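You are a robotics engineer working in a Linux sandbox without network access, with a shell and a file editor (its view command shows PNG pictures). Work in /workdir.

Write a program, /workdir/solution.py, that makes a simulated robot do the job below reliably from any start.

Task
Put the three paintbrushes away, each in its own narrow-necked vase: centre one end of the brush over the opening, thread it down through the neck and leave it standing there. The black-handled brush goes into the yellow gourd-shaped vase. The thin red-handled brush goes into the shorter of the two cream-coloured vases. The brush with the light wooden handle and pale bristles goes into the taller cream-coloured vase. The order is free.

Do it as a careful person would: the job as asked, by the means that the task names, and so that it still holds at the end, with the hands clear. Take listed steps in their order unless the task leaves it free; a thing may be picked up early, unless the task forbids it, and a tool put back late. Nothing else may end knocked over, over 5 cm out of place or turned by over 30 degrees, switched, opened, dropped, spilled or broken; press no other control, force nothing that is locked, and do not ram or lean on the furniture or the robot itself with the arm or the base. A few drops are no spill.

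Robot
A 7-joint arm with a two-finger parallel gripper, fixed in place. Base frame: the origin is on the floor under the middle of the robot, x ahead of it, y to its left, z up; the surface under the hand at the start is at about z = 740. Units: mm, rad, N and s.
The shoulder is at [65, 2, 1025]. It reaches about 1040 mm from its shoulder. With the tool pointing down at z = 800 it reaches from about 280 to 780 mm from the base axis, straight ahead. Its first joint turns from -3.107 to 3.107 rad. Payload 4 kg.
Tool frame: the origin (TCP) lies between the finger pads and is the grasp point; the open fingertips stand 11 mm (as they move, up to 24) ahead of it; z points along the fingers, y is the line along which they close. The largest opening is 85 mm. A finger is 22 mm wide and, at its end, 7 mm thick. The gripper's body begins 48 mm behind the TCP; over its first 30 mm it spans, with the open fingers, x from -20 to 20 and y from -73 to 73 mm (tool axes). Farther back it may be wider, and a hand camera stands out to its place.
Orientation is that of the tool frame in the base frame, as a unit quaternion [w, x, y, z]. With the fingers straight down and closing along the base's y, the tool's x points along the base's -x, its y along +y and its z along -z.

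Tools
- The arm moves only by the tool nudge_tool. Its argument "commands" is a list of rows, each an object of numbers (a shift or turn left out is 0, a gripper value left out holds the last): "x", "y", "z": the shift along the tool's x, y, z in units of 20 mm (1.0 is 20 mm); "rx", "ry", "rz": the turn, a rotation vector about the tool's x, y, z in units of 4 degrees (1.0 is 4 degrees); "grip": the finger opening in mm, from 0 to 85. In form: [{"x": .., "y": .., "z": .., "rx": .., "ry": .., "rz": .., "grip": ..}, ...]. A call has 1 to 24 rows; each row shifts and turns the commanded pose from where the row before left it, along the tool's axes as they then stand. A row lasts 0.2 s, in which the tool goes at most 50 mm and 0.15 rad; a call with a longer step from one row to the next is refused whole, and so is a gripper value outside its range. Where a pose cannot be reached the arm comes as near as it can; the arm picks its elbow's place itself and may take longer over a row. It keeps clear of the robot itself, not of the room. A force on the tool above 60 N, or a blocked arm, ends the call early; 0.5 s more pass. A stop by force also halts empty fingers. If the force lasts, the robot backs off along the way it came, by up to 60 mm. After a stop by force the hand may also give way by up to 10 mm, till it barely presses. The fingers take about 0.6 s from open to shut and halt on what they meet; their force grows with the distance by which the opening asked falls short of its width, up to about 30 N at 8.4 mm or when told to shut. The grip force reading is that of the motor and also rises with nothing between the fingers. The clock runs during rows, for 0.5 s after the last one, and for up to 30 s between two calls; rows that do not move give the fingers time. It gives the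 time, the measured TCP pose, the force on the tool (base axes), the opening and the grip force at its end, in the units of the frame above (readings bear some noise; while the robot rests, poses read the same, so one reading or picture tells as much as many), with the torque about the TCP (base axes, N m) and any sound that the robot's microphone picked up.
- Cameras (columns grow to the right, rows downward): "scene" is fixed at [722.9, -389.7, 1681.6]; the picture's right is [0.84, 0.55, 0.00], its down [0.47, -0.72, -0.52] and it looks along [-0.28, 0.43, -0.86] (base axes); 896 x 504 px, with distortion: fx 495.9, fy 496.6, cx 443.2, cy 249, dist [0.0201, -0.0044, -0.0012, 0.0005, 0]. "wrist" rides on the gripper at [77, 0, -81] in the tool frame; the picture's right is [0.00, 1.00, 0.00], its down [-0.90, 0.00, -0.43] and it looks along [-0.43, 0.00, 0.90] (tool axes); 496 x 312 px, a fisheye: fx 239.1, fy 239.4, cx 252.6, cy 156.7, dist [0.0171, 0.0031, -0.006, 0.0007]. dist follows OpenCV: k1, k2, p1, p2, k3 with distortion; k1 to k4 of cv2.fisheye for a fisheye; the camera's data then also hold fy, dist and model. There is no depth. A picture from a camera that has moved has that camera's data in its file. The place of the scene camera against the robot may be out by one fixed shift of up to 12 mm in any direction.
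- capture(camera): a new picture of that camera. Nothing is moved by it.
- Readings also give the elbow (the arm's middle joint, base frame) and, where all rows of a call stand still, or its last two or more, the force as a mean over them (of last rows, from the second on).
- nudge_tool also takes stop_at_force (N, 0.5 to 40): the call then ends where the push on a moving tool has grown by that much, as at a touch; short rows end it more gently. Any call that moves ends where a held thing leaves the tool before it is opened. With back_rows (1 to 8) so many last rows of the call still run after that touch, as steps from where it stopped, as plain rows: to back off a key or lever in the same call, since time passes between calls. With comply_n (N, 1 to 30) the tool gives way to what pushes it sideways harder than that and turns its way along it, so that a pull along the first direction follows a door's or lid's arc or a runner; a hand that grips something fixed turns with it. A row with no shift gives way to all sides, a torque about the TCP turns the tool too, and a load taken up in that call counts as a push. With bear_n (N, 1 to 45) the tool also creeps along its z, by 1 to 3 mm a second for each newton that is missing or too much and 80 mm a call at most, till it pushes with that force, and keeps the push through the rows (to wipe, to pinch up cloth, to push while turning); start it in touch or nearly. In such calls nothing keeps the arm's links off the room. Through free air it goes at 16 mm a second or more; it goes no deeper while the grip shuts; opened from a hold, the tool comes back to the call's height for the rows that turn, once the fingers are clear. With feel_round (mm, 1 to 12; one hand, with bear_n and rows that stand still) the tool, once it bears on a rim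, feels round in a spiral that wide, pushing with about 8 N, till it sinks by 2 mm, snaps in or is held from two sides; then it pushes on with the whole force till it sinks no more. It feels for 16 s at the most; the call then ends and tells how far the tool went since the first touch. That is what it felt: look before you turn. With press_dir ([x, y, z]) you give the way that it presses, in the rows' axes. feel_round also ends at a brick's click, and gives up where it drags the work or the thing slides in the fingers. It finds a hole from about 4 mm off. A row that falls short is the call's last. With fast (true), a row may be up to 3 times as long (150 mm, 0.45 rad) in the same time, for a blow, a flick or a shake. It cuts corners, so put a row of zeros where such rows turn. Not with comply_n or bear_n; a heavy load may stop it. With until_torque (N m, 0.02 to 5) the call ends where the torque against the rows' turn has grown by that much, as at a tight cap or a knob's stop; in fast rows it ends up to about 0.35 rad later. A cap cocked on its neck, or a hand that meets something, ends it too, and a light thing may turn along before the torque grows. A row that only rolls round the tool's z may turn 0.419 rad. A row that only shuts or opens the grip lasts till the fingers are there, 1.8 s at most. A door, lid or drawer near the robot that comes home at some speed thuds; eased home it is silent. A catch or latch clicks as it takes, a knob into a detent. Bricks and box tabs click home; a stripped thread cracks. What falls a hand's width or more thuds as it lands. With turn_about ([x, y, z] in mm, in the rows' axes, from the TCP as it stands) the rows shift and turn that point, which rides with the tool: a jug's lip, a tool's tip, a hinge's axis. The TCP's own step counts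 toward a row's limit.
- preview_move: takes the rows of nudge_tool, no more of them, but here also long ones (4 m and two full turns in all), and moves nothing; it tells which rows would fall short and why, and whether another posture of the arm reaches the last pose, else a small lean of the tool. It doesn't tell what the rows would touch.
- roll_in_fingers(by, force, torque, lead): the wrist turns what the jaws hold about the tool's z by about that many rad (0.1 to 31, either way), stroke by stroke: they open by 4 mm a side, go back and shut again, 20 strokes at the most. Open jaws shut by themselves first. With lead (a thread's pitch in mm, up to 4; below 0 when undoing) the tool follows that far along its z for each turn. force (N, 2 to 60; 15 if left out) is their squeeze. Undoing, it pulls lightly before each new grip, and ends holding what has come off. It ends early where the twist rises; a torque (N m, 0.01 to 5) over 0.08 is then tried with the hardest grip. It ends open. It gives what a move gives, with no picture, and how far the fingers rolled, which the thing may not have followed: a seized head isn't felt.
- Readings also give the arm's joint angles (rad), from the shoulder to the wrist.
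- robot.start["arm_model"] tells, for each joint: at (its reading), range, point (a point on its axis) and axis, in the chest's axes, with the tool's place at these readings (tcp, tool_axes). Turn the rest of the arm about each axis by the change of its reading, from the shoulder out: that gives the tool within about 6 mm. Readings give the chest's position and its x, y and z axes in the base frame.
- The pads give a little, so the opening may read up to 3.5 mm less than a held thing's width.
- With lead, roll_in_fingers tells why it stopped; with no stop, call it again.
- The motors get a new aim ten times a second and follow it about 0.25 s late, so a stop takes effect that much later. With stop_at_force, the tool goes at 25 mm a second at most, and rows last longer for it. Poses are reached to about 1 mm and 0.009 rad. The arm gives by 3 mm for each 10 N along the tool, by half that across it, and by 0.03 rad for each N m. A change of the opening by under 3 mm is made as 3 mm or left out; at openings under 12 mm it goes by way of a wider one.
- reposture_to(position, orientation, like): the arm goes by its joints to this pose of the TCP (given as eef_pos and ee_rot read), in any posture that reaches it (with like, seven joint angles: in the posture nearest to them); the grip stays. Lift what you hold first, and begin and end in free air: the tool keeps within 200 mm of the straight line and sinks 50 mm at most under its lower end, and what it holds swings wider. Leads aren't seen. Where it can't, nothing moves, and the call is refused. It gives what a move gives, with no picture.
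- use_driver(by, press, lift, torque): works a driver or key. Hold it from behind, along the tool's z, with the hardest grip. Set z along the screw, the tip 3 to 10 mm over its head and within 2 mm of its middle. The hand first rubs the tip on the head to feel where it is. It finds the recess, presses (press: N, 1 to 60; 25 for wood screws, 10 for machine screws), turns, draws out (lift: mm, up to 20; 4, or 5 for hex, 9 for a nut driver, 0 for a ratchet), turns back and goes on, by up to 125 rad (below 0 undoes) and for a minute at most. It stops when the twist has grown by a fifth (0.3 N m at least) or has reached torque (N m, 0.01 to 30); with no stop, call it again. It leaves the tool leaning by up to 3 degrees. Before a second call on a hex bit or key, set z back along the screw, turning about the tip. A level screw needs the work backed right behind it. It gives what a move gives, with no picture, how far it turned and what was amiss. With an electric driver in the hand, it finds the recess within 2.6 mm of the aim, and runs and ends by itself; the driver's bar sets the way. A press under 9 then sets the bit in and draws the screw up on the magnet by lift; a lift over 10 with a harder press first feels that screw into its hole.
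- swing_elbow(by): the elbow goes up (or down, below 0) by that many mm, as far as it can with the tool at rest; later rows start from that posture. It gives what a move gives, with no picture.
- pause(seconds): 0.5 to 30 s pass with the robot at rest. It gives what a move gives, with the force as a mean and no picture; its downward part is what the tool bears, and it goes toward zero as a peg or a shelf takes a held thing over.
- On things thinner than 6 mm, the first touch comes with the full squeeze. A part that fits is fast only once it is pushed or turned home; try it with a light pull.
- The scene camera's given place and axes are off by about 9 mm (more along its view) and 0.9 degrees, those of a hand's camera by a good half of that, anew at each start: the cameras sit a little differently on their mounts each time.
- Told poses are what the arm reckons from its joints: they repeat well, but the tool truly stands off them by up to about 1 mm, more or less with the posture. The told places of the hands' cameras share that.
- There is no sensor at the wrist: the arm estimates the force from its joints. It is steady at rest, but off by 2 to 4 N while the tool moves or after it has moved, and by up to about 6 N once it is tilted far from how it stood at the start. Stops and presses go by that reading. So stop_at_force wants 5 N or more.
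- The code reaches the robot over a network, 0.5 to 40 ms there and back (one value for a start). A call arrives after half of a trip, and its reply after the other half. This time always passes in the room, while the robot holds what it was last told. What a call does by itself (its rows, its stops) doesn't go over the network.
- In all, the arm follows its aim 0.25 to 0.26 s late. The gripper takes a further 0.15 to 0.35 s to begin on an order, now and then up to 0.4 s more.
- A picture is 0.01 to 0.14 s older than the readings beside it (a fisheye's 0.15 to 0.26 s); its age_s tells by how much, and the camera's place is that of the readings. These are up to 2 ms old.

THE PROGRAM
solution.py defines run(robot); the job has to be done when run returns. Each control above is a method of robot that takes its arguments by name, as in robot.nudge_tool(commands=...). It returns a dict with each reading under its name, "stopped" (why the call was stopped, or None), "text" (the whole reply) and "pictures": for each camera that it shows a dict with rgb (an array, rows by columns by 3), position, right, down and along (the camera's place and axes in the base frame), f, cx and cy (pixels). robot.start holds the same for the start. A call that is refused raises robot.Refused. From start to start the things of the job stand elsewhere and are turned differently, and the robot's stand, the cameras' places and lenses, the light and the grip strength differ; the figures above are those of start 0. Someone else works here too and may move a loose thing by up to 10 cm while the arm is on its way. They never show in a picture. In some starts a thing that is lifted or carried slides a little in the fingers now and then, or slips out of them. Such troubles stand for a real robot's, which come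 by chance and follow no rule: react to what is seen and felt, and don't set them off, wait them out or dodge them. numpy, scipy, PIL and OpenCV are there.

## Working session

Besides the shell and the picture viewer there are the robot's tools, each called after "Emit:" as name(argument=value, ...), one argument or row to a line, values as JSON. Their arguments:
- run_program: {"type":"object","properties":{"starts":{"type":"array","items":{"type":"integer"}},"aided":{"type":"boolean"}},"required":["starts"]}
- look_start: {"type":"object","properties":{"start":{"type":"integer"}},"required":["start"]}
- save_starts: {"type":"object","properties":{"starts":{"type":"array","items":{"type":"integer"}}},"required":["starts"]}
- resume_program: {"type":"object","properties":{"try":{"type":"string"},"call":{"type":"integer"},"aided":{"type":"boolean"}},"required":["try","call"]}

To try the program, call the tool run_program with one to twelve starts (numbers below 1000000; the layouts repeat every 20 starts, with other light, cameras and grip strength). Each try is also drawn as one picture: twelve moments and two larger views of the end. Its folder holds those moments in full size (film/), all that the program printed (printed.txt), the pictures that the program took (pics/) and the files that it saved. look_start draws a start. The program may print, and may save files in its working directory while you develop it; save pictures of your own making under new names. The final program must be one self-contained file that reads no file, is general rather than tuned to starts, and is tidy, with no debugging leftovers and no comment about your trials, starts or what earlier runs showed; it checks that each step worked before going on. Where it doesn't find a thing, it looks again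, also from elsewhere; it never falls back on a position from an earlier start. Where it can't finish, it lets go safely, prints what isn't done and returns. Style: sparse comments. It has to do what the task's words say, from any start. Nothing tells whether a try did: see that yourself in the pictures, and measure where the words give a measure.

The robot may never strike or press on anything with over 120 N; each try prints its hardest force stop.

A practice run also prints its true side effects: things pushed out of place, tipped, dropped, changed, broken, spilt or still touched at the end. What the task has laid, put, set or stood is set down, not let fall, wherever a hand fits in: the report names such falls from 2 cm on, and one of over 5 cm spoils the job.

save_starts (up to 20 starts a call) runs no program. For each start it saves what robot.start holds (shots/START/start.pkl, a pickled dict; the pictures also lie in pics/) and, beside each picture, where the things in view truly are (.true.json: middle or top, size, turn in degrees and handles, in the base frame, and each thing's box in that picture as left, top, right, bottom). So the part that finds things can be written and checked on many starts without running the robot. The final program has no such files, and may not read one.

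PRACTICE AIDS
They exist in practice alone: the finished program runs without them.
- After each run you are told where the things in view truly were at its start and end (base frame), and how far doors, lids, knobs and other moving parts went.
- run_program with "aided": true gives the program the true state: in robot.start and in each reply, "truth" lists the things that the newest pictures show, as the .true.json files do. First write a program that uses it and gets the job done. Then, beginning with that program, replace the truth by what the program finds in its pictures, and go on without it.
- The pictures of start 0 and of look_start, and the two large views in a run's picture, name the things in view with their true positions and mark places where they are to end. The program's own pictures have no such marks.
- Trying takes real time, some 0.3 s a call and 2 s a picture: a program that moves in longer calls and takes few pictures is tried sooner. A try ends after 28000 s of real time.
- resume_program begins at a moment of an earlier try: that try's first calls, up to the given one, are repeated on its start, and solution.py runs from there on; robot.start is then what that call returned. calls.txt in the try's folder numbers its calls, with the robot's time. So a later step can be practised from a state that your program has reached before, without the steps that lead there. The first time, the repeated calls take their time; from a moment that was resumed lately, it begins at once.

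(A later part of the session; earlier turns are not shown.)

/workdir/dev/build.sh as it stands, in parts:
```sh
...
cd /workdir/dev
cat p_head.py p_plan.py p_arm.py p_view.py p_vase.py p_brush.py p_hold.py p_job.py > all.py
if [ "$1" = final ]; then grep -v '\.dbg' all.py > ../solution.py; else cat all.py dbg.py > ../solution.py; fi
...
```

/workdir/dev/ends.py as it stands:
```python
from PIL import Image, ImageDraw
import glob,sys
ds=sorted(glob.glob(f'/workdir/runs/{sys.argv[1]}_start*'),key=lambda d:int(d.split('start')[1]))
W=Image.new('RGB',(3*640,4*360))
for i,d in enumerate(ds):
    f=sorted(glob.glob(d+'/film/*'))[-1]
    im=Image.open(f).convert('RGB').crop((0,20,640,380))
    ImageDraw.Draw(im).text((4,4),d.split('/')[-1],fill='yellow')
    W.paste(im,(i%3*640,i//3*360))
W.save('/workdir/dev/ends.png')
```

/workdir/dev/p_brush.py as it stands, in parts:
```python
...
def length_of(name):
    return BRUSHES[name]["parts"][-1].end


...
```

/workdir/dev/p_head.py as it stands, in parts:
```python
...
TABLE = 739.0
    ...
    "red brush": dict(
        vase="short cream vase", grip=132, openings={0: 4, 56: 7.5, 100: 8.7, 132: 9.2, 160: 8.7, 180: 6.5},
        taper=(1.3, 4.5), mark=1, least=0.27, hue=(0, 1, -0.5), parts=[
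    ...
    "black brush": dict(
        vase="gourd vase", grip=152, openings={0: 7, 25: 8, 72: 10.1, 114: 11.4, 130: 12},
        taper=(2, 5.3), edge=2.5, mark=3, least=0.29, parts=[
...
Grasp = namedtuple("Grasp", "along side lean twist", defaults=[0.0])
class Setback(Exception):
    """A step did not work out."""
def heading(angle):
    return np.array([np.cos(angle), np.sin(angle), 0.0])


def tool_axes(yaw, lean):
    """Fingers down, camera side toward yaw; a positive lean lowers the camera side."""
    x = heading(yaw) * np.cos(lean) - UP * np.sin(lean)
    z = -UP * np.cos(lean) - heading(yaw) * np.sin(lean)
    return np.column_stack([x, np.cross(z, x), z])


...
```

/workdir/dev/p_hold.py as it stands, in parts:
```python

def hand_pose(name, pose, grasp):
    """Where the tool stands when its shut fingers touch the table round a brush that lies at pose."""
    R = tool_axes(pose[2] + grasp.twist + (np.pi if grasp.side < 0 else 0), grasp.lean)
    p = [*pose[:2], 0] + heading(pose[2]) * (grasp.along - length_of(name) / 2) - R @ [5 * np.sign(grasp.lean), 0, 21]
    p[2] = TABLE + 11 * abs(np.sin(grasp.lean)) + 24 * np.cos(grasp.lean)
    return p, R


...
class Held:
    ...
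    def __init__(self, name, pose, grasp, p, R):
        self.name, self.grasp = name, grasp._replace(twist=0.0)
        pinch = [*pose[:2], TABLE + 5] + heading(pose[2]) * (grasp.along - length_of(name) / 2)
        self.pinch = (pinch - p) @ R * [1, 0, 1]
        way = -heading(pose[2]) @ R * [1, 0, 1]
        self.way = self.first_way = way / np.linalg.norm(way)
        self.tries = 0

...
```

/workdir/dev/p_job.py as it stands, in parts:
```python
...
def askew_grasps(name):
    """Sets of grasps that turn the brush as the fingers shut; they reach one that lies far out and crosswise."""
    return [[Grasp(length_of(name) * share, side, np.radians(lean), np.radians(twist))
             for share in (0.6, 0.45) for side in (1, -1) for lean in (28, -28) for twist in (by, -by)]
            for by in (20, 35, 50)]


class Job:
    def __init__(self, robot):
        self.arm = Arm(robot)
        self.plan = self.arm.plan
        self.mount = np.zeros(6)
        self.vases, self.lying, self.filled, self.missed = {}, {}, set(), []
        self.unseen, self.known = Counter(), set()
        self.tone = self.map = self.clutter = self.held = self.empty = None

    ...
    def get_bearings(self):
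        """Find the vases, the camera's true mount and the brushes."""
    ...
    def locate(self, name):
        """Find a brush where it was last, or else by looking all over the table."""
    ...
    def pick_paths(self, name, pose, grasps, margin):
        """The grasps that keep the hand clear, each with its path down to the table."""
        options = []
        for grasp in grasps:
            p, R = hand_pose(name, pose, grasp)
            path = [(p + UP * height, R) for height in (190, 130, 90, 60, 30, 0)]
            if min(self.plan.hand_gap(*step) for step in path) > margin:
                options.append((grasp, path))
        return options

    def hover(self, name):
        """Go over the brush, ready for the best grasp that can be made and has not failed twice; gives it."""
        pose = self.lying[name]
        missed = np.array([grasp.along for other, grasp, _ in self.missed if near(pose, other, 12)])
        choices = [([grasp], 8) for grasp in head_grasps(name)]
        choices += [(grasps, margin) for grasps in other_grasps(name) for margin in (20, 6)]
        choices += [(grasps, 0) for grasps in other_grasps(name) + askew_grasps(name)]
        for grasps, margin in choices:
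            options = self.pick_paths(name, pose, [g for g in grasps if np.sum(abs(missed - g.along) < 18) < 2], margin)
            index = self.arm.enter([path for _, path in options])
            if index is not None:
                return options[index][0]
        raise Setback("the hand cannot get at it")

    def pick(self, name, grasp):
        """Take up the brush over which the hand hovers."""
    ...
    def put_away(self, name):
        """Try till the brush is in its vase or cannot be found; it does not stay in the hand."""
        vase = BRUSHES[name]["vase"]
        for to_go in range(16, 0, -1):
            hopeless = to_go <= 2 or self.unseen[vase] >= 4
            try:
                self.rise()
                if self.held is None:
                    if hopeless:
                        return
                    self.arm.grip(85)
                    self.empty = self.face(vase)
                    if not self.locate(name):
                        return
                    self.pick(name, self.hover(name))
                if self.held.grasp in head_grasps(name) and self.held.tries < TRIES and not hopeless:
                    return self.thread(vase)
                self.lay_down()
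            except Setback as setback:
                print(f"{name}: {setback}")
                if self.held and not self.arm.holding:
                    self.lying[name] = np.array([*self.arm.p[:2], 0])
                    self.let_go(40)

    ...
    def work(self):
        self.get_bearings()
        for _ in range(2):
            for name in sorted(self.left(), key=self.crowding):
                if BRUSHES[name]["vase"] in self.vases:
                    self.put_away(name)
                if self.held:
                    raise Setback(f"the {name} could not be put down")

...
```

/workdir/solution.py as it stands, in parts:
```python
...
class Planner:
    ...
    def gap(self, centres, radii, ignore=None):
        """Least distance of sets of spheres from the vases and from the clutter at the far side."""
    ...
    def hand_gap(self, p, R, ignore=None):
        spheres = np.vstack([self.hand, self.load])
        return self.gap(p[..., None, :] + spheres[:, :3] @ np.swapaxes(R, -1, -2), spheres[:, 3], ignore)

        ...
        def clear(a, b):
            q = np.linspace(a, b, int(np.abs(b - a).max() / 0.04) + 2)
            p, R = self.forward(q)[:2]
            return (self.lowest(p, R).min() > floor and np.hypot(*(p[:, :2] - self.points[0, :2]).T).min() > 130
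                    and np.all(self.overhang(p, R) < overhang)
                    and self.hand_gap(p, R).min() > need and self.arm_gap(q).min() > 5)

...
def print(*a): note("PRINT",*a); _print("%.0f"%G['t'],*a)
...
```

```bash
cd /workdir/dev; mkdir -p old12; cp p_*.py old12/
python - <<'E'
import re
s=open('p_head.py').read()
s=s.replace("100: 8.7, 132: 9.2","100: 8.2, 132: 9.2").replace("114: 11.4, 130: 12}","114: 11.1, 130: 12}")
open('p_head.py','w').write(s)
s=open('p_job.py').read()
old=s[s.index("    return [[Grasp(length_of(name) * share, side, np.radians(lean), np.radians(twist))"):s.index("class Job:")]
new='''    return [[Grasp(length_of(name) * share, side, np.radians(lean), np.radians(twist))
             for side in (1, -1) for lean in (28, -28) for twist in (by, -by)]
            for share in (0.6, 0.45) for by in (20, 35, 50)]


'''
s=s.replace(old,new)
s=s.replace('''            if min(self.plan.hand_gap(*step) for step in path) > margin:
                options.append((grasp, path))
        return options
''','''            if min(self.plan.hand_gap(*step) for step in path) > margin and self.turns_freely(name, pose, grasp):
                options.append((grasp, path))
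        return options

    def turns_freely(self, name, pose, grasp):
        """Whether the brush stays clear of the vases as the shutting fingers turn it by the grasp's twist."""
        out = np.arange(0, length_of(name), 4.0)[:, None] - grasp.along
        gaps = [self.plan.gap(pinch_of(name, pose, grasp) + out * heading(pose[2] + turn), 5)
                for turn in np.linspace(0, grasp.twist, 5)]
        return min(gaps) >= min(gaps[0], 5)
''')
s=s.replace('''best grasp that can be made and has not failed twice; gives it."""''','''best grasp that can be made and has not failed twice; or give None."""''')
s=s.replace('''        raise Setback("the hand cannot get at it")
''','''        print(f"{name}: the hand cannot get at it")
        self.missed.clear()
        return None
''')
s=s.replace('''                    if not self.locate(name):
                        return
                    self.pick(name, self.hover(name))
''','''                    if not self.locate(name) or (grasp := self.hover(name)) is None:
                        return
                    self.pick(name, grasp)
''')
s=s.replace('''        self.get_bearings()
        for _ in range(2):''','''        self.get_bearings()
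        for _ in range(3):''')
open('p_job.py','w').write(s)
s=open('p_hold.py').read()
s=s.replace('''def hand_pose(name, pose, grasp):
    """Where the tool stands when its shut fingers touch the table round a brush that lies at pose."""
    R = tool_axes(pose[2] + grasp.twist + (np.pi if grasp.side < 0 else 0), grasp.lean)
    p = [*pose[:2], 0] + heading(pose[2]) * (grasp.along - length_of(name) / 2) - R @ [5 * np.sign(grasp.lean), 0, 21]
''','''def pinch_of(name, pose, grasp):
    return [*pose[:2], TABLE + 5] + heading(pose[2]) * (grasp.along - length_of(name) / 2)


def hand_pose(name, pose, grasp):
    """Where the tool stands when its shut fingers touch the table round a brush that lies at pose."""
    R = tool_axes(pose[2] + grasp.twist + (np.pi if grasp.side < 0 else 0), grasp.lean)
    p = pinch_of(name, pose, grasp) - R @ [5 * np.sign(grasp.lean), 0, 21]
''')
s=s.replace('''        pinch = [*pose[:2], TABLE + 5] + heading(pose[2]) * (grasp.along - length_of(name) / 2)
        self.pinch = (pinch - p) @ R * [1, 0, 1]
''','''        self.pinch = (pinch_of(name, pose, grasp) - p) @ R * [1, 0, 1]
''')
open('p_hold.py','w').write(s)
E
diff old12/p_job.py p_job.py; diff old12/p_hold.py p_hold.py; diff old12/p_head.py p_head.py; ./build.sh final; awk 'length>120' ../solution.py; grep -n "dbg\|test" ../solution.py; cat p_view.py p_vase.py p_brush.py; cat askew_test.py
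```

```text
23,24c23,24
<              for share in (0.6, 0.45) for side in (1, -1) for lean in (28, -28) for twist in (by, -by)]
<             for by in (20, 35, 50)]
---
>              for side in (1, -1) for lean in (28, -28) for twist in (by, -by)]
>             for share in (0.6, 0.45) for by in (20, 35, 50)]
159c159
<             if min(self.plan.hand_gap(*step) for step in path) > margin:
---
>             if min(self.plan.hand_gap(*step) for step in path) > margin and self.turns_freely(name, pose, grasp):
162a163,169
>     def turns_freely(self, name, pose, grasp):
>         """Whether the brush stays clear of the vases as the shutting fingers turn it by the grasp's twist."""
>         out = np.arange(0, length_of(name), 4.0)[:, None] - grasp.along
>         gaps = [self.plan.gap(pinch_of(name, pose, grasp) + out * heading(pose[2] + turn), 5)
>                 for turn in np.linspace(0, grasp.twist, 5)]
>         return min(gaps) >= min(gaps[0], 5)
> 
164c171
<         """Go over the brush, ready for the best grasp that can be made and has not failed twice; gives it."""
---
>         """Go over the brush, ready for the best grasp that can be made and has not failed twice; or give None."""
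175c182,184
<         raise Setback("the hand cannot get at it")
---
>         print(f"{name}: the hand cannot get at it")
>         self.missed.clear()
>         return None
381c390
<                     if not self.locate(name):
---
>                     if not self.locate(name) or (grasp := self.hover(name)) is None:
383c392
<                     self.pick(name, self.hover(name))
---
>                     self.pick(name, grasp)
400c409
<         for _ in range(2):
---
>         for _ in range(3):
2a3,6
> def pinch_of(name, pose, grasp):
>     return [*pose[:2], TABLE + 5] + heading(pose[2]) * (grasp.along - length_of(name) / 2)
> 
> 
6c10
<     p = [*pose[:2], 0] + heading(pose[2]) * (grasp.along - length_of(name) / 2) - R @ [5 * np.sign(grasp.lean), 0, 21]
---
>     p = pinch_of(name, pose, grasp) - R @ [5 * np.sign(grasp.lean), 0, 21]
22,23c26
<         pinch = [*pose[:2], TABLE + 5] + heading(pose[2]) * (grasp.along - length_of(name) / 2)
<         self.pinch = (pinch - p) @ R * [1, 0, 1]
---
>         self.pinch = (pinch_of(name, pose, grasp) - p) @ R * [1, 0, 1]
45c45
<         vase="short cream vase", grip=132, openings={0: 4, 56: 7.5, 100: 8.7, 132: 9.2, 160: 8.7, 180: 6.5},
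---
>         vase="short cream vase", grip=132, openings={0: 4, 56: 7.5, 100: 8.2, 132: 9.2, 160: 8.7, 180: 6.5},
59c59
<         vase="gourd vase", grip=152, openings={0: 7, 25: 8, 72: 10.1, 114: 11.4, 130: 12},
---
>         vase="gourd vase", grip=152, openings={0: 7, 25: 8, 72: 10.1, 114: 11.1, 130: 12},
1197 all.py

def sample(image, uv):
    uv = uv.astype(np.float32)
    flat = uv.reshape(-1, uv.shape[-2], 2)
    return cv2.remap(image, flat, None, cv2.INTER_LINEAR).reshape(uv.shape[:-1] + image.shape[2:])


class View:
    """One picture of the wrist camera; mount corrects the camera's given place (mm) and axes (rad)."""

    def __init__(self, picture, p, R, width, mount, held=()):
        self.p, self.R, self.width, self.mount = p, R, width, mount
        self.given = np.array(picture["position"], float)
        self.given_axes = Rot.from_matrix(np.column_stack([picture[k] for k in ("right", "down", "along")])).as_matrix()
        self.focal, self.centre = np.array([picture["f"], picture["fy"]]), np.array([picture["cx"], picture["cy"]])
        self.lens = np.array(picture["dist"])
        self.lab = cv2.cvtColor(picture["rgb"].astype(np.float32) / 255, cv2.COLOR_RGB2Lab)
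        self.lab[..., 1:] = cv2.GaussianBlur(self.lab[..., 1:], (0, 0), 0.8)
        self.free = self.unhidden(picture["rgb"].shape[:2], held)

    @property
    def eye(self):
        return self.given + self.given_axes @ self.mount[:3]

    def project(self, points):
        X = (points - self.eye) @ (self.given_axes @ Rot.from_rotvec(self.mount[3:]).as_matrix())
        radius = np.hypot(X[..., 0], X[..., 1]) + 1e-9
        angle = np.minimum(np.arctan2(radius, X[..., 2]), 1.4)
        bent = angle * np.polyval([*self.lens[3::-1], 1], angle ** 2)
        return X[..., :2] * (bent / radius)[..., None] * self.focal + self.centre

    def unhidden(self, shape, held):
        """Mask of the pixels that the fingers, what they hold and the lens hood leave free."""
        free = np.zeros(shape, np.uint8)
        cv2.circle(free, tuple(int(c) for c in self.centre), int(1.08 * self.focal[0]), 1, -1)
        free[:2], free[-2:], free[:, :2], free[:, -2:] = 0, 0, 0, 0
        half, back = self.width / 2, 13 * (self.width / 85) ** 2.5
        pad = [(x, half + y, z - back) for x in (-12, 12) for y, z in ((0, 25), (9, 25), (16, 12), (0, -16), (16, -16))]
        links = [(x, y, z) for x in (-20, 20)
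                 for y, z in ((half + 2, -14 - back), (half + 30, -14 - back), (76, -60), (12, -60))]
        for side in (1, -1):
            for corners in (pad, links):
                uv = self.project(self.p + (np.array(corners) * [1, side, 1]) @ self.R.T)
                cv2.fillConvexPoly(free, cv2.convexHull(np.round(uv).astype(np.int32)), 0)
        for *centre, radius in held:
            centre = self.p + self.R @ centre
            size = self.focal[0] * (radius + 1) / np.linalg.norm(centre - self.eye)
            cv2.circle(free, tuple(int(round(c)) for c in self.project(centre)), int(size + 1), 0, -1)
        return free.astype(np.float32)

    def plan_view(self, corner, size, height, cell):
        """The picture laid out on a level plane (rows along x), and where that is valid."""
        x, y = np.meshgrid(*(corner[i] + cell * np.arange(int(size[i] / cell) + 1) for i in (0, 1)), indexing="ij")
        uv = self.project(np.stack([x, y, np.full_like(x, TABLE + height, float)], -1))
        return sample(self.lab, uv), sample(self.free, uv) > 0.99


def ring(count):
    angle = np.arange(count) * 2 * np.pi / count
    return np.column_stack([np.cos(angle), np.sin(angle), np.zeros(count)])


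def outline_of(name, step=3.0):
    knots = np.array(VASES[name]["outline"], float)
    height = np.linspace(0, knots[-1, 0], int(knots[-1, 0] / step) + 1)
    return np.column_stack([height, PchipInterpolator(*knots.T)(height)])


OUTLINES = {name: outline_of(name) for name in VASES}


def vase_contour(view, name, xy):
    """Edges of a vase as this view sees them: offsets from its foot, normals, and 1 where dark lies inside."""
    vase, outline = VASES[name], OUTLINES[name]
    top, eye = outline[-1, 0], view.eye - [*xy, TABLE]
    circle = ring(48)

    def shadow(points):
        return eye[:2] + (points[..., :2] - eye[:2]) * eye[2] / (eye[2] - points[..., 2:])

    points = outline[:, 1, None, None] * circle + outline[:, 0, None, None] * UP
    centres, radii = shadow(outline[:, :1] * UP), outline[:, 1] * eye[2] / (eye[2] - outline[:, 0])
    outer = (np.linalg.norm(shadow(points)[:, :, None] - centres, axis=-1) > radii - 0.02).all(-1)
    outer[:2] = False
    normals = np.broadcast_to(circle, points.shape)[outer]
    lip = circle * vase["lip"] + top * UP
    throat = circle * vase["throat"][1] + vase["throat"][0] * UP
    open_to_view = np.linalg.norm(shadow(throat) - centres[-1], axis=1) < radii[-1] - 6
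    offsets = np.vstack([points[outer], lip, throat[open_to_view]])
    return offsets, np.vstack([normals, circle, circle[open_to_view]]), np.arange(len(offsets)) >= outer.sum()


def find_edges(view, points, normals, rising, reach):
    """Nearest strong edge across each point: its pixel, the direction across it, its shift and its strength."""
    uv = view.project(points)
    along = view.project(points + np.cross(UP, normals)) - uv
    across = along[:, ::-1] * [1, -1] / np.linalg.norm(along, axis=1, keepdims=True)
    across *= np.sign(((view.project(points + normals) - uv) * across).sum(1))[:, None]
    t = np.arange(-reach - 1.5, reach + 1.6, 0.5)
    track = uv[:, None] + t[:, None] * across[:, None]
    lab = sample(view.lab, track)
    change = lab[:, 4:] - lab[:, :-4]
    strength = np.where(rising[:, None], np.maximum(change[..., 0], 0), np.linalg.norm(change, axis=2))
    peak = (strength[:, 1:-1] >= strength[:, :-2]) & (strength[:, 1:-1] > strength[:, 2:])
    t, rows = t[3:-3], np.arange(len(uv))
    i = (peak * strength[:, 1:-1] * np.exp(-(t / reach) ** 2)).argmax(1)
    a, b, c = (strength[rows, i + k] for k in range(3))
    shift = t[i] + 0.25 * (a - c) / np.minimum(a - 2 * b + c, -1e-6) * peak[rows, i]
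    strength = np.where(sample(view.free, track).min(1) > 0.99, b * peak[rows, i], np.nan)
    return uv + shift[:, None] * across, across, shift, strength


def fit_vases(sightings, places, reaches, mount=None):
    """Move the vases, and the camera's mount if given, until their contours lie on the pictures' edges."""
    names = list(places)
    x = np.concatenate([[*places[n], 0, 0] for n in names] + ([] if mount is None else [mount]))
    for reach in reaches:
        matches = []
        for view, name in sightings:
            k = 4 * names.index(name)
            offsets, normals, rising = vase_contour(view, name, x[k:k + 2])
            depth = 1 - offsets[:, 2:] / VASES[name]["outline"][-1][0]
            points = offsets + [*x[k:k + 2], TABLE] + depth * [*x[k + 2:k + 4], 0]
            uv, across, _, strength = find_edges(view, points, normals, rising, reach)
            ok = strength > 2
            matches.append((view, k, offsets[ok], depth[ok], uv[ok], across[ok], strength[ok] / (strength[ok] + 8)))

        def errors(x):
            out = [np.array([x[k + 2:k + 4] for k in range(0, 4 * len(names), 4)]).ravel() * 0.5]
            if mount is not None:
                mount[:] = x[-6:]
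                out.append(mount / MOUNT_SPREAD)
            for view, k, offsets, depth, uv, across, weight in matches:
                points = offsets + [*x[k:k + 2], TABLE] + depth * [*x[k + 2:k + 4], 0]
                out.append(weight * ((view.project(points) - uv) * across).sum(1))
            return np.concatenate(out)

        x = least_squares(errors, x, loss="cauchy", f_scale=0.15 * reach + 0.2, x_scale="jac", max_nfev=8).x
        errors(x)
    return {n: x[4 * i:4 * i + 2] for i, n in enumerate(names)}


def vase_match(view, name, xy):
    """How well a vase at this place explains the picture, from 0 to 1; None if too little of it is in view."""
    offsets, normals, rising = vase_contour(view, name, xy)
    _, _, shift, strength = find_edges(view, offsets + [*xy, TABLE], normals, rising, 2.5)
    seen = ~np.isnan(strength)
    if min(seen[rising].mean(), seen[~rising].mean()) < 0.35:
        return None
    support = np.nan_to_num(strength / (strength + 4)) * np.exp(-(shift / 1.5) ** 2)
    return np.sqrt(support[seen & rising].mean() * support[seen & ~rising].mean())


def colour_fits(view, name, xy):
    offsets, _, rising = vase_contour(view, name, xy)
    belly = view.project(offsets[~rising] * [0.75, 0.75, 1] + [*xy, TABLE])
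    hues = tones(sample(view.lab, belly))[sample(view.free, belly) > 0.99, 2]
    return len(hues) > 0 and (np.median(hues) > 0.45) == VASES[name]["yellow"]


def rim_peaks(view, name, corner, size, count=5):
    """Places where a thin bright ring of the rim's size surrounds something darker."""
    vase, cell = VASES[name], 1.5
    top, radius = vase["outline"][-1]
    lab, ok = view.plan_view(corner - 30, size + 60, top, cell)
    grad = np.array(np.gradient(cv2.GaussianBlur(np.log(lab[..., 0] + 10), (0, 0), 0.8)))
    grad *= ok / (np.hypot(*grad) + 0.03)
    offset = np.mgrid[-20:21, -20:21] * cell
    r = np.hypot(*offset) + 1e-6
    inner, outer = (np.exp(-(r - at) ** 2 / 2) for at in (vase["lip"], radius + 0.5))
    kernel = (inner / inner.sum() - 0.7 * outer / outer.sum()) * offset / r
    response = sum(cv2.filter2D(g.astype(np.float32), -1, k) for g, k in zip(grad, kernel))[20:-20, 20:-20]
    peaks = np.argwhere((response == cv2.dilate(response, np.ones((15, 15)))) & (response > 0.25))
    return [corner + cell * p for p in sorted(peaks, key=lambda p: -response[tuple(p)])[:count]]


def spot_vase(views, name, corner, size):
    """The sightings (view, place) of a vase that agree best with each other."""
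    spots = [(match, view, xy) for view in views for xy in rim_peaks(view, name, corner, size)
             if (match := vase_match(view, name, xy) or 0) > 0.25 and colour_fits(view, name, xy)]
    spots.sort(key=lambda spot: spot[0])
    groups = [{view: (match, xy) for match, view, xy in spots if np.linalg.norm(xy - spot[2]) < 22} for spot in spots]
    best = max(groups, key=lambda group: sum(match ** 3 for match, _ in group.values()), default={})
    return [(view, xy) for view, (_, xy) in best.items()]


def calibrate(spots, mount):
    """Find the camera's true mount from the vases' rims as seen from several sides; gives the vases' places."""
    names = list(spots)
    rims = [(view, i, view.project(np.array([*xy, TABLE + OUTLINES[n][-1, 0]])))
            for i, n in enumerate(names) for view, xy in spots[n]]

    def errors(x):
        mount[:] = x[:6]
        places = [np.array([*x[6 + 2 * i:8 + 2 * i], TABLE + OUTLINES[n][-1, 0]]) for i, n in enumerate(names)]
        return np.concatenate([mount / MOUNT_SPREAD] + [view.project(places[i]) - uv for view, i, uv in rims])

    guess = np.concatenate([mount] + [np.median([xy for _, xy in spots[n]], 0) for n in names])
    x = least_squares(errors, guess, loss="soft_l1", x_scale="jac").x
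    errors(x)
    places = {n: x[6 + 2 * i:8 + 2 * i] for i, n in enumerate(names)}
    return fit_vases([(view, n) for n in names for view, _ in spots[n]], places, (4, 3, 2), mount)


def mouth_shows(view, name, xy):
    """Whether a bright rim round a dark throat shows between the fingers, where the vase should be."""
    height, radius = VASES[name]["throat"]
    top, rim = VASES[name]["outline"][-1]
    centres = np.array([(*(xy + np.array(shift) - 4), TABLE) for shift in np.ndindex(9, 9)])[:, None]
    throat, means = np.vstack([ring(16) * radius * share for share in (0.4, 0.75)]) + height * UP, []
    for points in (throat, ring(32) * (rim - 1) + top * UP):
        uv = view.project(centres + points)
        free = sample(view.free, uv) > 0.99
        light = tones(sample(view.lab, uv))[..., 0]
        means.append((light * free).sum(1) / np.where(free.sum(1) > 2, free.sum(1), np.nan))
    contrast = np.nan_to_num(means[1] - means[0])
    mouth_shows.dbg = contrast.max()
    return contrast.max() > 0.9


def mouth_change(name, before, after, xy):
    """The share of a vase's mouth that looks different in a later picture from the same place."""
    top, rim = VASES[name]["outline"][-1]
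    points = np.vstack([ring(40) * radius for radius in np.arange(4, rim + 1, 2)]) + (TABLE + top) * UP
    now = fit_vases([(after, name)], {name: xy}, (8, 4, 2))[name]
    mouth_change.dbg = now - xy, vase_match(after, name, now)
    if (vase_match(after, name, now) or 0) < 0.3:
        return 0.0
    old, new = (tones(sample(view.lab, view.project(points + [*at, 0]))) for view, at in ((before, xy), (after, now)))
    return np.mean(unlike(new - old - np.median(new - old, 0), np.array([0.15, 0.05, 0.06])) > 0.5)


def tones(lab):
    """Log brightness and two hues that do not depend on the strength of the light."""
    light = lab[..., :1] + 16
    return np.concatenate([np.log(light), lab[..., 1:] / light], -1)


def table_tone(views):
    plans = [view.plan_view(np.array([380, -150]), (250, 650), 0, 5) for view in views]
    return np.median(np.concatenate([tones(lab[ok]) for lab, ok in plans]), 0)


def length_of(name):
    return BRUSHES[name]["parts"][-1].end


def parts_at(name, along):
    """The numbers of the parts at these distances from the handle's tip, and their figures as arrays."""
    parts = BRUSHES[name]["parts"]
    index = np.searchsorted([part.end for part in parts], along)
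    return index, Part(*(np.float32(figures)[index] for figures in zip(*parts)))


def unlike(difference, spread):
    square = ((difference / spread) ** 2).sum(-1)
    return square / (square + 3)


class TableMap:
    """The table from above at 1 mm a cell, merged from views, without what the vases hide."""

    def __init__(self, views, corner, size, tone, obstacles):
        self.corner, total, weights = corner, 0, 1e-9
        for view in views:
            lab, ok = view.plan_view(corner, size, 6, 1)
            eye, ok = view.eye - [*corner, TABLE + 6], ok.astype(np.uint8)
            for xy, outline in obstacles.values():
                for height, radius in outline[outline[:, 0] < eye[2] - 10]:
                    scale = eye[2] / (eye[2] + 6 - height)
                    centre = eye[:2] + (xy - corner - eye[:2]) * scale
                    cv2.circle(ok, (int(centre[1]), int(centre[0])), int((radius + 3) * scale), 0, -1)
            x, y = np.ogrid[:ok.shape[0], :ok.shape[1]]
            weight = ok * (300 * eye[2] / ((x - eye[0]) ** 2 + (y - eye[1]) ** 2 + eye[2] ** 2)) ** 4
            total, weights = total + weight[..., None] * (tones(lab) - tone), weights + weight
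        self.tones = cv2.blur((total / weights[..., None]).astype(np.float32), (2, 2), anchor=(0, 0))
        self.seen = (weights > 1e-4).astype(np.float32)

    def strips(self, poses, along, half):
        """Tones at five points across strips of these half widths (the outer two beside them), and whether seen."""
        across = np.column_stack([-half - 3.5, -0.5 * half, 0 * half, 0.5 * half, half + 3.5])
        cos, sin = np.cos(poses[:, 2, None, None]), np.sin(poses[:, 2, None, None])
        x = poses[:, 0, None, None] - self.corner[0] + along[:, None] * cos - across * sin
        y = poses[:, 1, None, None] - self.corner[1] + along[:, None] * sin + across * cos
        uv = np.stack([y, x], -1).reshape(len(poses), -1, 2)
        return sample(self.tones, uv).reshape(x.shape + (3,)), sample(self.seen, uv).reshape(x.shape).min(2) > 0.99

    def score(self, name, poses):
        """How much like this brush the table looks at these poses (middle x, y and heading to the bristles)."""
        flat = self.likeness(name, poses, False)
        return np.maximum(flat, self.likeness(name, poses, True)) if "edge" in BRUSHES[name] else flat

    def likeness(self, name, poses, on_edge):
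        brush, along = BRUSHES[name], np.arange(2, length_of(name), 4.0)
        index, part = parts_at(name, along)
        half = np.where(index < brush["mark"], part.half, brush["edge"]) if on_edge else part.half
        tone, seen = self.strips(poses, along - length_of(name) / 2, half)
        inside = tone[:, :, 1:4].mean(2)
        hues = part.hues + np.float32([0, 0.5, 1])[:, None, None, None] * part.warmer
        fit = (1 + (((inside[..., 1:] - hues) / part.spread) ** 2).sum(-1) / 9) ** -3
        # A mere edge has the inside somewhere between its two flanks; a brush stands out from both.
        left, right = ((tone[:, :, k] - inside) / np.float32([0.18, 0.015, 0.03]) for k in (0, 4))
        share = np.clip((left * (left - right)).sum(2) / (((left - right) ** 2).sum(2) + 1e-6), 0, 1)
        ridge = unlike(left + share[..., None] * (right - left), 1)
        weight = np.where(index == brush["mark"], 2.3, 1) / np.bincount(index)[index]
        return np.exp(np.log(np.where(seen, fit * (0.1 + 0.9 * ridge) + 0.05, 0.08)) @ weight / weight.sum()).max(0)

    def refine(self, name, pose):
        steps = np.array([0.0, 1, -1])[list(np.ndindex(3, 3, 3))]
        for size in (3, 3, 3, 3, 2, 2, 1, 1, 1, 0.5, 0.5):
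            cos, sin = np.cos(pose[2]), np.sin(pose[2])
            poses = pose + size * steps @ [[2 * cos, 2 * sin, 0], [-0.7 * sin, 0.7 * cos, 0], [0, 0, 0.01]]
            scores = self.score(name, poses)
            pose = poses[scores.argmax()]
        return scores.max(), pose

    def find(self, name, lying):
        """Likely (score, pose) of this brush, the best first, away from the others that are known to lie about."""
        parts, mark = BRUSHES[name]["parts"], BRUSHES[name]["mark"]
        alike = self.seen * (1 - unlike(self.tones[..., 1:] - parts[mark].hues, np.array(parts[mark].spread)))
        blob = cv2.GaussianBlur(alike, (0, 0), 4) - cv2.GaussianBlur(alike, (0, 0), 14)
        tops = (blob == cv2.dilate(blob, np.ones((9, 9)))) & (blob > 0.03)
        peaks = np.argwhere(tops & (self.distance(name, lying) > 12))
        offset = (parts[mark - 1].end + parts[mark].end - length_of(name)) / 2
        angle, reach = (a.ravel() for a in np.meshgrid(np.radians(np.arange(0, 360, 3)), offset + np.array([-8, 0, 8])))
        guesses = []
        for peak in sorted(peaks, key=lambda peak: -blob[tuple(peak)])[:30]:
            x, y = self.corner + peak
            poses = np.column_stack([x - reach * np.cos(angle), y - reach * np.sin(angle), angle])
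            scores = self.score(name, poses)
            guesses.append((scores.max(), poses[scores.argmax()]))
        guesses = sorted(guesses, key=lambda guess: -guess[0])[:8]
        return sorted((self.refine(name, pose) for _, pose in guesses), key=lambda guess: -guess[0])

    def room(self):
        """Distance from the nearest thing or edge, within the stretch of table in front of the robot."""
        detail = cv2.GaussianBlur(self.tones, (0, 0), 2) - cv2.GaussianBlur(self.tones, (0, 0), 8)
        bare = (unlike(detail, np.array([0.08, 0.02, 0.03])) < 0.35) & (self.seen > 0)
        x, y = self.cells()
        bare &= (x > 375) & (x < 720) & (y > -190) & (y < 520)
        return cv2.distanceTransform(bare.astype(np.uint8), cv2.DIST_L2, 5)

    def cells(self):
        return np.indices(self.seen.shape) + self.corner[:, None, None]

    def distance(self, name, lying):
        """Distance of each cell from the brushes other than this one."""
        least = np.full(self.seen.shape, np.inf, np.float32)
        for other, pose in lying.items():
            if other != name:
                offset, half = np.moveaxis(self.cells(), 0, -1) - pose[:2], heading(pose[2])[:2] * length_of(other) / 2
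                offset -= np.clip(offset @ half / (half @ half), -1, 1)[..., None] * half
                least = np.minimum(least, np.linalg.norm(offset, axis=-1), dtype=np.float32)
        return least


_hover=Job.hover; _count=Counter()
def _h(j,n):
    k=_count[n]; _count[n]+=1
    if k<3:
        gs=askew_grasps(n)[k]; gs=[gs[i] for i in np.random.default_rng().permutation(len(gs))[:5]]
        options=j.pick_paths(n,j.lying[n],gs,25); i=j.arm.enter([p for _,p in options])
        if i is not None:
            g=options[i][0]; note('ASKEW',n,g.along,g.side,round(np.degrees(g.lean)),round(np.degrees(g.twist))); return g
    return _hover(j,n)
Job.hover=_h
```

Emit:
run_program(
  starts=[134,135,136,137,139,140,141,142,143,144,145,146],
  aided=false,
)

```text
start 134: the program ran to its end; ended at 308 s after 216 calls; force stops 0; side effects: none; picture: runs/022_start134/film.png
truly, at the start (base frame, mm): black engobe brush middle [557.0, 281.0, 746.0], turned 90.0 degrees; gourd vase middle [664.0, 100.0, 815.0], turned 139.0 degrees; slatted pine stand middle [2027.0, -765.0, 617.0], turned -90.0 degrees; art brush middle [417.0, 6.0, 744.0], turned -154.0 degrees; bone-dry bud vase middle [451.0, -121.0, 797.0], turned 157.0 degrees; slip brush middle [482.0, 509.0, 746.0], turned -160.0 degrees; oatmeal glazed vase middle [638.0, 228.0, 815.0], turned -78.0 degrees
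truly, at the end (base frame, mm): black engobe brush middle [663.0, 95.0, 840.0], turned -113.0 degrees; gourd vase middle [664.0, 100.0, 815.0], turned 139.0 degrees; slatted pine stand middle [2027.0, -765.0, 617.0], turned -90.0 degrees; art brush middle [443.0, -113.0, 859.0], turned 160.0 degrees; bone-dry bud vase middle [451.0, -121.0, 797.0], turned 157.0 degrees; slip brush middle [638.0, 236.0, 846.0], turned 92.0 degrees; oatmeal glazed vase middle [638.0, 228.0, 815.0], turned -78.0 degrees
black brush: it slid in the fingers

start 135: the program ran to its end; ended at 330 s after 212 calls; force stops 0; side effects: none; picture: runs/022_start135/film.png
truly, at the start (base frame, mm): black engobe brush middle [402.0, 173.0, 746.0], turned -105.0 degrees; gourd vase middle [633.0, 133.0, 815.0], turned 79.0 degrees; slatted pine stand middle [2027.0, -815.0, 617.0], turned -90.0 degrees; art brush middle [469.0, -75.0, 744.0], turned 0.0 degrees; bone-dry bud vase middle [556.0, 13.0, 797.0], turned -126.0 degrees; slip brush middle [468.0, 457.0, 746.0], turned 110.0 degrees; oatmeal glazed vase middle [534.0, 210.0, 815.0], turned -89.0 degrees
truly, at the end (base frame, mm): black engobe brush middle [631.0, 137.0, 840.0], turned 128.0 degrees; gourd vase middle [633.0, 133.0, 815.0], turned 79.0 degrees; art brush middle [564.0, 19.0, 859.0], turned 49.0 degrees; bone-dry bud vase middle [556.0, 13.0, 797.0], turned -126.0 degrees; slip brush middle [528.0, 217.0, 846.0], turned 138.0 degrees; oatmeal glazed vase middle [534.0, 210.0, 815.0], turned -89.0 degrees; wire scoring tool middle [623.0, 409.0, 746.0], turned -86.0 degrees; wooden spoon middle [662.0, 550.0, 747.0], turned -89.0 degrees
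red brush: the fingers did not shut on it

start 136: the program ran to its end; ended at 239 s after 164 calls; force stops 0; side effects: none; picture: runs/022_start136/film.png
truly, at the start (base frame, mm): black engobe brush middle [440.0, 281.0, 746.0], turned -116.0 degrees; gourd vase middle [494.0, -68.0, 815.0], turned 65.0 degrees; slatted pine stand middle [2027.0, -865.0, 617.0], turned -90.0 degrees; art brush middle [357.0, -170.0, 744.0], turned 76.0 degrees; bone-dry bud vase middle [625.0, 45.0, 797.0], turned 152.0 degrees; slip brush middle [557.0, 311.0, 746.0], turned -78.0 degrees; oatmeal glazed vase middle [488.0, 129.0, 815.0], turned 10.0 degrees
truly, at the end (base frame, mm): black engobe brush middle [494.0, -63.0, 840.0], turned 89.0 degrees; gourd vase middle [494.0, -68.0, 815.0], turned 65.0 degrees; slatted pine stand middle [2027.0, -865.0, 617.0], turned -90.0 degrees; art brush middle [624.0, 33.0, 858.0], turned -94.0 degrees; bone-dry bud vase middle [625.0, 45.0, 797.0], turned 152.0 degrees; slip brush middle [483.0, 137.0, 846.0], turned 128.0 degrees; oatmeal glazed vase middle [488.0, 129.0, 815.0], turned 10.0 degrees; wire scoring tool middle [623.0, 359.0, 746.0], turned -86.0 degrees; large clay slab middle [778.0, 405.0, 756.0], turned -85.0 degrees

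start 137: the program ran to its end; ended at 300 s after 185 calls; force stops 0; side effects: none; picture: runs/022_start137/film.png
truly, at the start (base frame, mm): black engobe brush middle [351.0, 131.0, 746.0], turned 97.0 degrees; gourd vase middle [598.0, 130.0, 815.0], turned -15.0 degrees; slatted pine stand middle [2027.0, -815.0, 617.0], turned -90.0 degrees; art brush middle [600.0, -2.0, 744.0], turned 171.0 degrees; bone-dry bud vase middle [640.0, -174.0, 797.0], turned 159.0 degrees; slip brush middle [454.0, 377.0, 746.0], turned -92.0 degrees; oatmeal glazed vase middle [597.0, 267.0, 815.0], turned 65.0 degrees
truly, at the end (base frame, mm): black engobe brush middle [602.0, 128.0, 840.0], turned -26.0 degrees; gourd vase middle [598.0, 130.0, 815.0], turned -15.0 degrees; art brush middle [633.0, -183.0, 855.0], turned -128.0 degrees; bone-dry bud vase middle [640.0, -174.0, 797.0], turned 159.0 degrees; slip brush middle [592.0, 275.0, 846.0], turned 134.0 degrees; oatmeal glazed vase middle [597.0, 267.0, 815.0], turned 65.0 degrees; wire scoring tool middle [623.0, 409.0, 746.0], turned -86.0 degrees
red brush: the fingers did not shut on it

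start 139: the program ran to its end; ended at 266 s after 167 calls; force stops 0; side effects: none; picture: runs/022_start139/film.png
truly, at the start (base frame, mm): black engobe brush middle [470.0, 48.0, 746.0], turned -131.0 degrees; gourd vase middle [456.0, 225.0, 815.0], turned 0.0 degrees; slatted pine stand middle [2027.0, -815.0, 617.0], turned -90.0 degrees; art brush middle [357.0, 92.0, 744.0], turned 98.0 degrees; bone-dry bud vase middle [537.0, -156.0, 797.0], turned 21.0 degrees; slip brush middle [375.0, 495.0, 746.0], turned -111.0 degrees; oatmeal glazed vase middle [703.0, 251.0, 815.0], turned 67.0 degrees
truly, at the end (base frame, mm): black engobe brush middle [452.0, 227.0, 840.0], turned 163.0 degrees; gourd vase middle [456.0, 225.0, 815.0], turned 0.0 degrees; art brush middle [532.0, -167.0, 858.0], turned -117.0 degrees; bone-dry bud vase middle [537.0, -156.0, 797.0], turned 21.0 degrees; slip brush middle [700.0, 242.0, 846.0], turned -98.0 degrees; oatmeal glazed vase middle [703.0, 251.0, 815.0], turned 67.0 degrees; wire scoring tool middle [623.0, 409.0, 746.0], turned -86.0 degrees; wooden spoon middle [662.0, 550.0, 747.0], turned -89.0 degrees; large clay slab middle [778.0, 455.0, 756.0], turned -85.0 degrees

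start 140: the program ran to its end; ended at 382 s after 252 calls; force stops 0; side effects: none; picture: runs/022_start140/film.png
truly, at the start (base frame, mm): black engobe brush middle [479.0, 369.0, 746.0], turned 70.0 degrees; gourd vase middle [633.0, 104.0, 815.0], turned -32.0 degrees; slatted pine stand middle [2077.0, -815.0, 617.0], turned -90.0 degrees; art brush middle [693.0, -97.0, 744.0], turned 43.0 degrees; bone-dry bud vase middle [528.0, -152.0, 797.0], turned 154.0 degrees; slip brush middle [566.0, 394.0, 746.0], turned 85.0 degrees; oatmeal glazed vase middle [663.0, 259.0, 815.0], turned 86.0 degrees
truly, at the end (base frame, mm): black engobe brush middle [630.0, 108.0, 840.0], turned 118.0 degrees; gourd vase middle [633.0, 104.0, 815.0], turned -32.0 degrees; slatted pine stand middle [2077.0, -815.0, 617.0], turned -90.0 degrees; art brush middle [525.0, -164.0, 858.0], turned -104.0 degrees; bone-dry bud vase middle [528.0, -152.0, 797.0], turned 154.0 degrees; slip brush middle [658.0, 251.0, 846.0], turned -125.0 degrees; oatmeal glazed vase middle [663.0, 259.0, 815.0], turned 86.0 degrees; wire scoring tool middle [673.0, 409.0, 746.0], turned -86.0 degrees

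start 141: the program ran to its end; ended at 322 s after 206 calls; force stops 0; side effects: none; picture: runs/022_start141/film.png
truly, at the start (base frame, mm): black engobe brush middle [455.0, 180.0, 746.0], turned 3.0 degrees; gourd vase middle [705.0, -5.0, 815.0], turned -154.0 degrees; slatted pine stand middle [2027.0, -815.0, 617.0], turned -90.0 degrees; art brush middle [488.0, 40.0, 744.0], turned 45.0 degrees; bone-dry bud vase middle [388.0, -152.0, 797.0], turned 88.0 degrees; slip brush middle [486.0, 576.0, 746.0], turned 127.0 degrees; oatmeal glazed vase middle [707.0, 274.0, 815.0], turned -145.0 degrees
truly, at the end (base frame, mm): black engobe brush middle [700.0, -3.0, 841.0], turned 157.0 degrees; gourd vase middle [705.0, -5.0, 815.0], turned -154.0 degrees; slatted pine stand middle [2027.0, -815.0, 617.0], turned -90.0 degrees; art brush middle [395.0, -146.0, 859.0], turned 48.0 degrees; bone-dry bud vase middle [388.0, -152.0, 797.0], turned 88.0 degrees; slip brush middle [706.0, 264.0, 846.0], turned -89.0 degrees; oatmeal glazed vase middle [707.0, 274.0, 815.0], turned -145.0 degrees; wire scoring tool middle [623.0, 409.0, 746.0], turned -86.0 degrees; wooden spoon middle [662.0, 550.0, 747.0], turned -89.0 degrees; large clay slab middle [778.0, 455.0, 756.0], turned -85.0 degrees
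red brush: the fingers did not shut on it

start 142: the program ran to its end; ended at 336 s after 233 calls; force stops 0; side effects: none; picture: runs/022_start142/film.png
truly, at the start (base frame, mm): black engobe brush middle [473.0, 279.0, 746.0], turned -168.0 degrees; gourd vase middle [566.0, 181.0, 815.0], turned -46.0 degrees; slatted pine stand middle [2027.0, -865.0, 617.0], turned -90.0 degrees; art brush middle [341.0, -98.0, 744.0], turned -86.0 degrees; bone-dry bud vase middle [642.0, -209.0, 797.0], turned 121.0 degrees; slip brush middle [496.0, 449.0, 746.0], turned -127.0 degrees; oatmeal glazed vase middle [518.0, 66.0, 815.0], turned 172.0 degrees
truly, at the end (base frame, mm): black engobe brush middle [565.0, 176.0, 840.0], turned -75.0 degrees; gourd vase middle [566.0, 181.0, 815.0], turned -46.0 degrees; slatted pine stand middle [2027.0, -865.0, 617.0], turned -90.0 degrees; art brush middle [644.0, -197.0, 858.0], turned 62.0 degrees; bone-dry bud vase middle [642.0, -209.0, 797.0], turned 121.0 degrees; slip brush middle [510.0, 72.0, 846.0], turned 150.0 degrees; oatmeal glazed vase middle [518.0, 66.0, 815.0], turned 172.0 degrees; slip jar middle [879.0, -17.0, 806.0], turned -92.0 degrees; smooth glass jar middle [1011.0, -187.0, 803.0], turned -106.0 degrees
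wooden brush: it slid in the fingers
wooden brush: it slid in the fingers

start 143: the program ran to its end; ended at 311 s after 195 calls; force stops 0; side effects: none; picture: runs/022_start143/film.png
truly, at the start (base frame, mm): black engobe brush middle [424.0, 97.0, 746.0], turned 166.0 degrees; gourd vase middle [633.0, 26.0, 815.0], turned 32.0 degrees; slatted pine stand middle [1977.0, -815.0, 617.0], turned -90.0 degrees; art brush middle [428.0, -67.0, 744.0], turned -70.0 degrees; bone-dry bud vase middle [613.0, -174.0, 797.0], turned 134.0 degrees; slip brush middle [453.0, 272.0, 746.0], turned 124.0 degrees; oatmeal glazed vase middle [590.0, 195.0, 815.0], turned 152.0 degrees
truly, at the end (base frame, mm): black engobe brush middle [634.0, 22.0, 840.0], turned -93.0 degrees; gourd vase middle [633.0, 26.0, 815.0], turned 32.0 degrees; slatted pine stand middle [1977.0, -815.0, 617.0], turned -90.0 degrees; art brush middle [620.0, -165.0, 858.0], turned 45.0 degrees; bone-dry bud vase middle [613.0, -174.0, 797.0], turned 134.0 degrees; slip brush middle [595.0, 190.0, 846.0], turned -48.0 degrees; oatmeal glazed vase middle [590.0, 195.0, 815.0], turned 152.0 degrees; slip jar middle [829.0, 33.0, 806.0], turned -92.0 degrees; wire scoring tool middle [573.0, 409.0, 746.0], turned -86.0 degrees

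start 144: the program ran to its end; ended at 312 s after 217 calls; force stops 0; side effects: none; picture: runs/022_start144/film.png
truly, at the start (base frame, mm): black engobe brush middle [467.0, 80.0, 746.0], turned -90.0 degrees; gourd vase middle [562.0, 54.0, 815.0], turned 19.0 degrees; slatted pine stand middle [2027.0, -815.0, 617.0], turned -90.0 degrees; art brush middle [509.0, -72.0, 744.0], turned -12.0 degrees; bone-dry bud vase middle [691.0, -124.0, 798.0], turned -156.0 degrees; slip brush middle [461.0, 355.0, 746.0], turned -29.0 degrees; oatmeal glazed vase middle [692.0, 193.0, 815.0], turned -55.0 degrees
truly, at the end (base frame, mm): black engobe brush middle [562.0, 49.0, 840.0], turned -101.0 degrees; gourd vase middle [562.0, 54.0, 815.0], turned 19.0 degrees; slatted pine stand middle [2027.0, -815.0, 617.0], turned -90.0 degrees; art brush middle [683.0, -134.0, 858.0], turned -126.0 degrees; bone-dry bud vase middle [691.0, -124.0, 798.0], turned -156.0 degrees; slip brush middle [685.0, 189.0, 846.0], turned -152.0 degrees; oatmeal glazed vase middle [692.0, 193.0, 815.0], turned -55.0 degrees; wire scoring tool middle [623.0, 409.0, 746.0], turned -86.0 degrees; large clay slab middle [778.0, 455.0, 756.0], turned -85.0 degrees; wooden spoon middle [662.0, 550.0, 747.0], turned -89.0 degrees; small clay block middle [861.0, 462.0, 761.0], turned -98.0 degrees; plywood work board middle [812.0, 535.0, 744.0], turned -88.0 degrees
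red brush: the fingers did not shut on it
black brush: it slipped out of the fingers

start 145: the program ran to its end; ended at 245 s after 162 calls; force stops 0; side effects: none; picture: runs/022_start145/film.png
truly, at the start (base frame, mm): black engobe brush middle [497.0, 166.0, 746.0], turned -124.0 degrees; gourd vase middle [657.0, 80.0, 815.0], turned 144.0 degrees; slatted pine stand middle [2027.0, -765.0, 617.0], turned -90.0 degrees; art brush middle [514.0, -28.0, 744.0], turned 57.0 degrees; bone-dry bud vase middle [700.0, -134.0, 798.0], turned -171.0 degrees; slip brush middle [483.0, 554.0, 746.0], turned 163.0 degrees; oatmeal glazed vase middle [598.0, 323.0, 815.0], turned -99.0 degrees
truly, at the end (base frame, mm): black engobe brush middle [655.0, 84.0, 840.0], turned 119.0 degrees; gourd vase middle [657.0, 80.0, 815.0], turned 144.0 degrees; art brush middle [692.0, -143.0, 858.0], turned -132.0 degrees; bone-dry bud vase middle [700.0, -134.0, 798.0], turned -171.0 degrees; slip brush middle [605.0, 322.0, 846.0], turned -24.0 degrees; oatmeal glazed vase middle [598.0, 323.0, 815.0], turned -99.0 degrees; wire scoring tool middle [623.0, 459.0, 746.0], turned -86.0 degrees; wooden spoon middle [662.0, 600.0, 747.0], turned -89.0 degrees

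start 146: the program ran to its end; ended at 305 s after 195 calls; force stops 0; side effects: none; picture: runs/022_start146/film.png
truly, at the start (base frame, mm): black engobe brush middle [612.0, 45.0, 746.0], turned 171.0 degrees; gourd vase middle [613.0, 163.0, 815.0], turned 13.0 degrees; slatted pine stand middle [2027.0, -815.0, 617.0], turned -90.0 degrees; art brush middle [644.0, -63.0, 744.0], turned 10.0 degrees; bone-dry bud vase middle [474.0, -178.0, 797.0], turned -160.0 degrees; slip brush middle [537.0, 581.0, 746.0], turned -70.0 degrees; oatmeal glazed vase middle [650.0, 270.0, 815.0], turned -90.0 degrees
truly, at the end (base frame, mm): black engobe brush middle [616.0, 162.0, 840.0], turned -12.0 degrees; gourd vase middle [613.0, 163.0, 815.0], turned 13.0 degrees; slatted pine stand middle [2027.0, -815.0, 617.0], turned -90.0 degrees; art brush middle [470.0, -189.0, 858.0], turned -101.0 degrees; bone-dry bud vase middle [474.0, -178.0, 797.0], turned -160.0 degrees; slip brush middle [593.0, 265.0, 846.0], turned 177.0 degrees; oatmeal glazed vase middle [600.0, 264.0, 815.0], turned -89.0 degrees; wire scoring tool middle [623.0, 409.0, 746.0], turned -86.0 degrees; wooden spoon middle [662.0, 550.0, 747.0], turned -89.0 degrees; large clay slab middle [778.0, 455.0, 756.0], turned -85.0 degrees
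```

```bash
cd /workdir/dev; python ends.py 022; cp ../solution.py final_022.py
```

```text
(no output)
```

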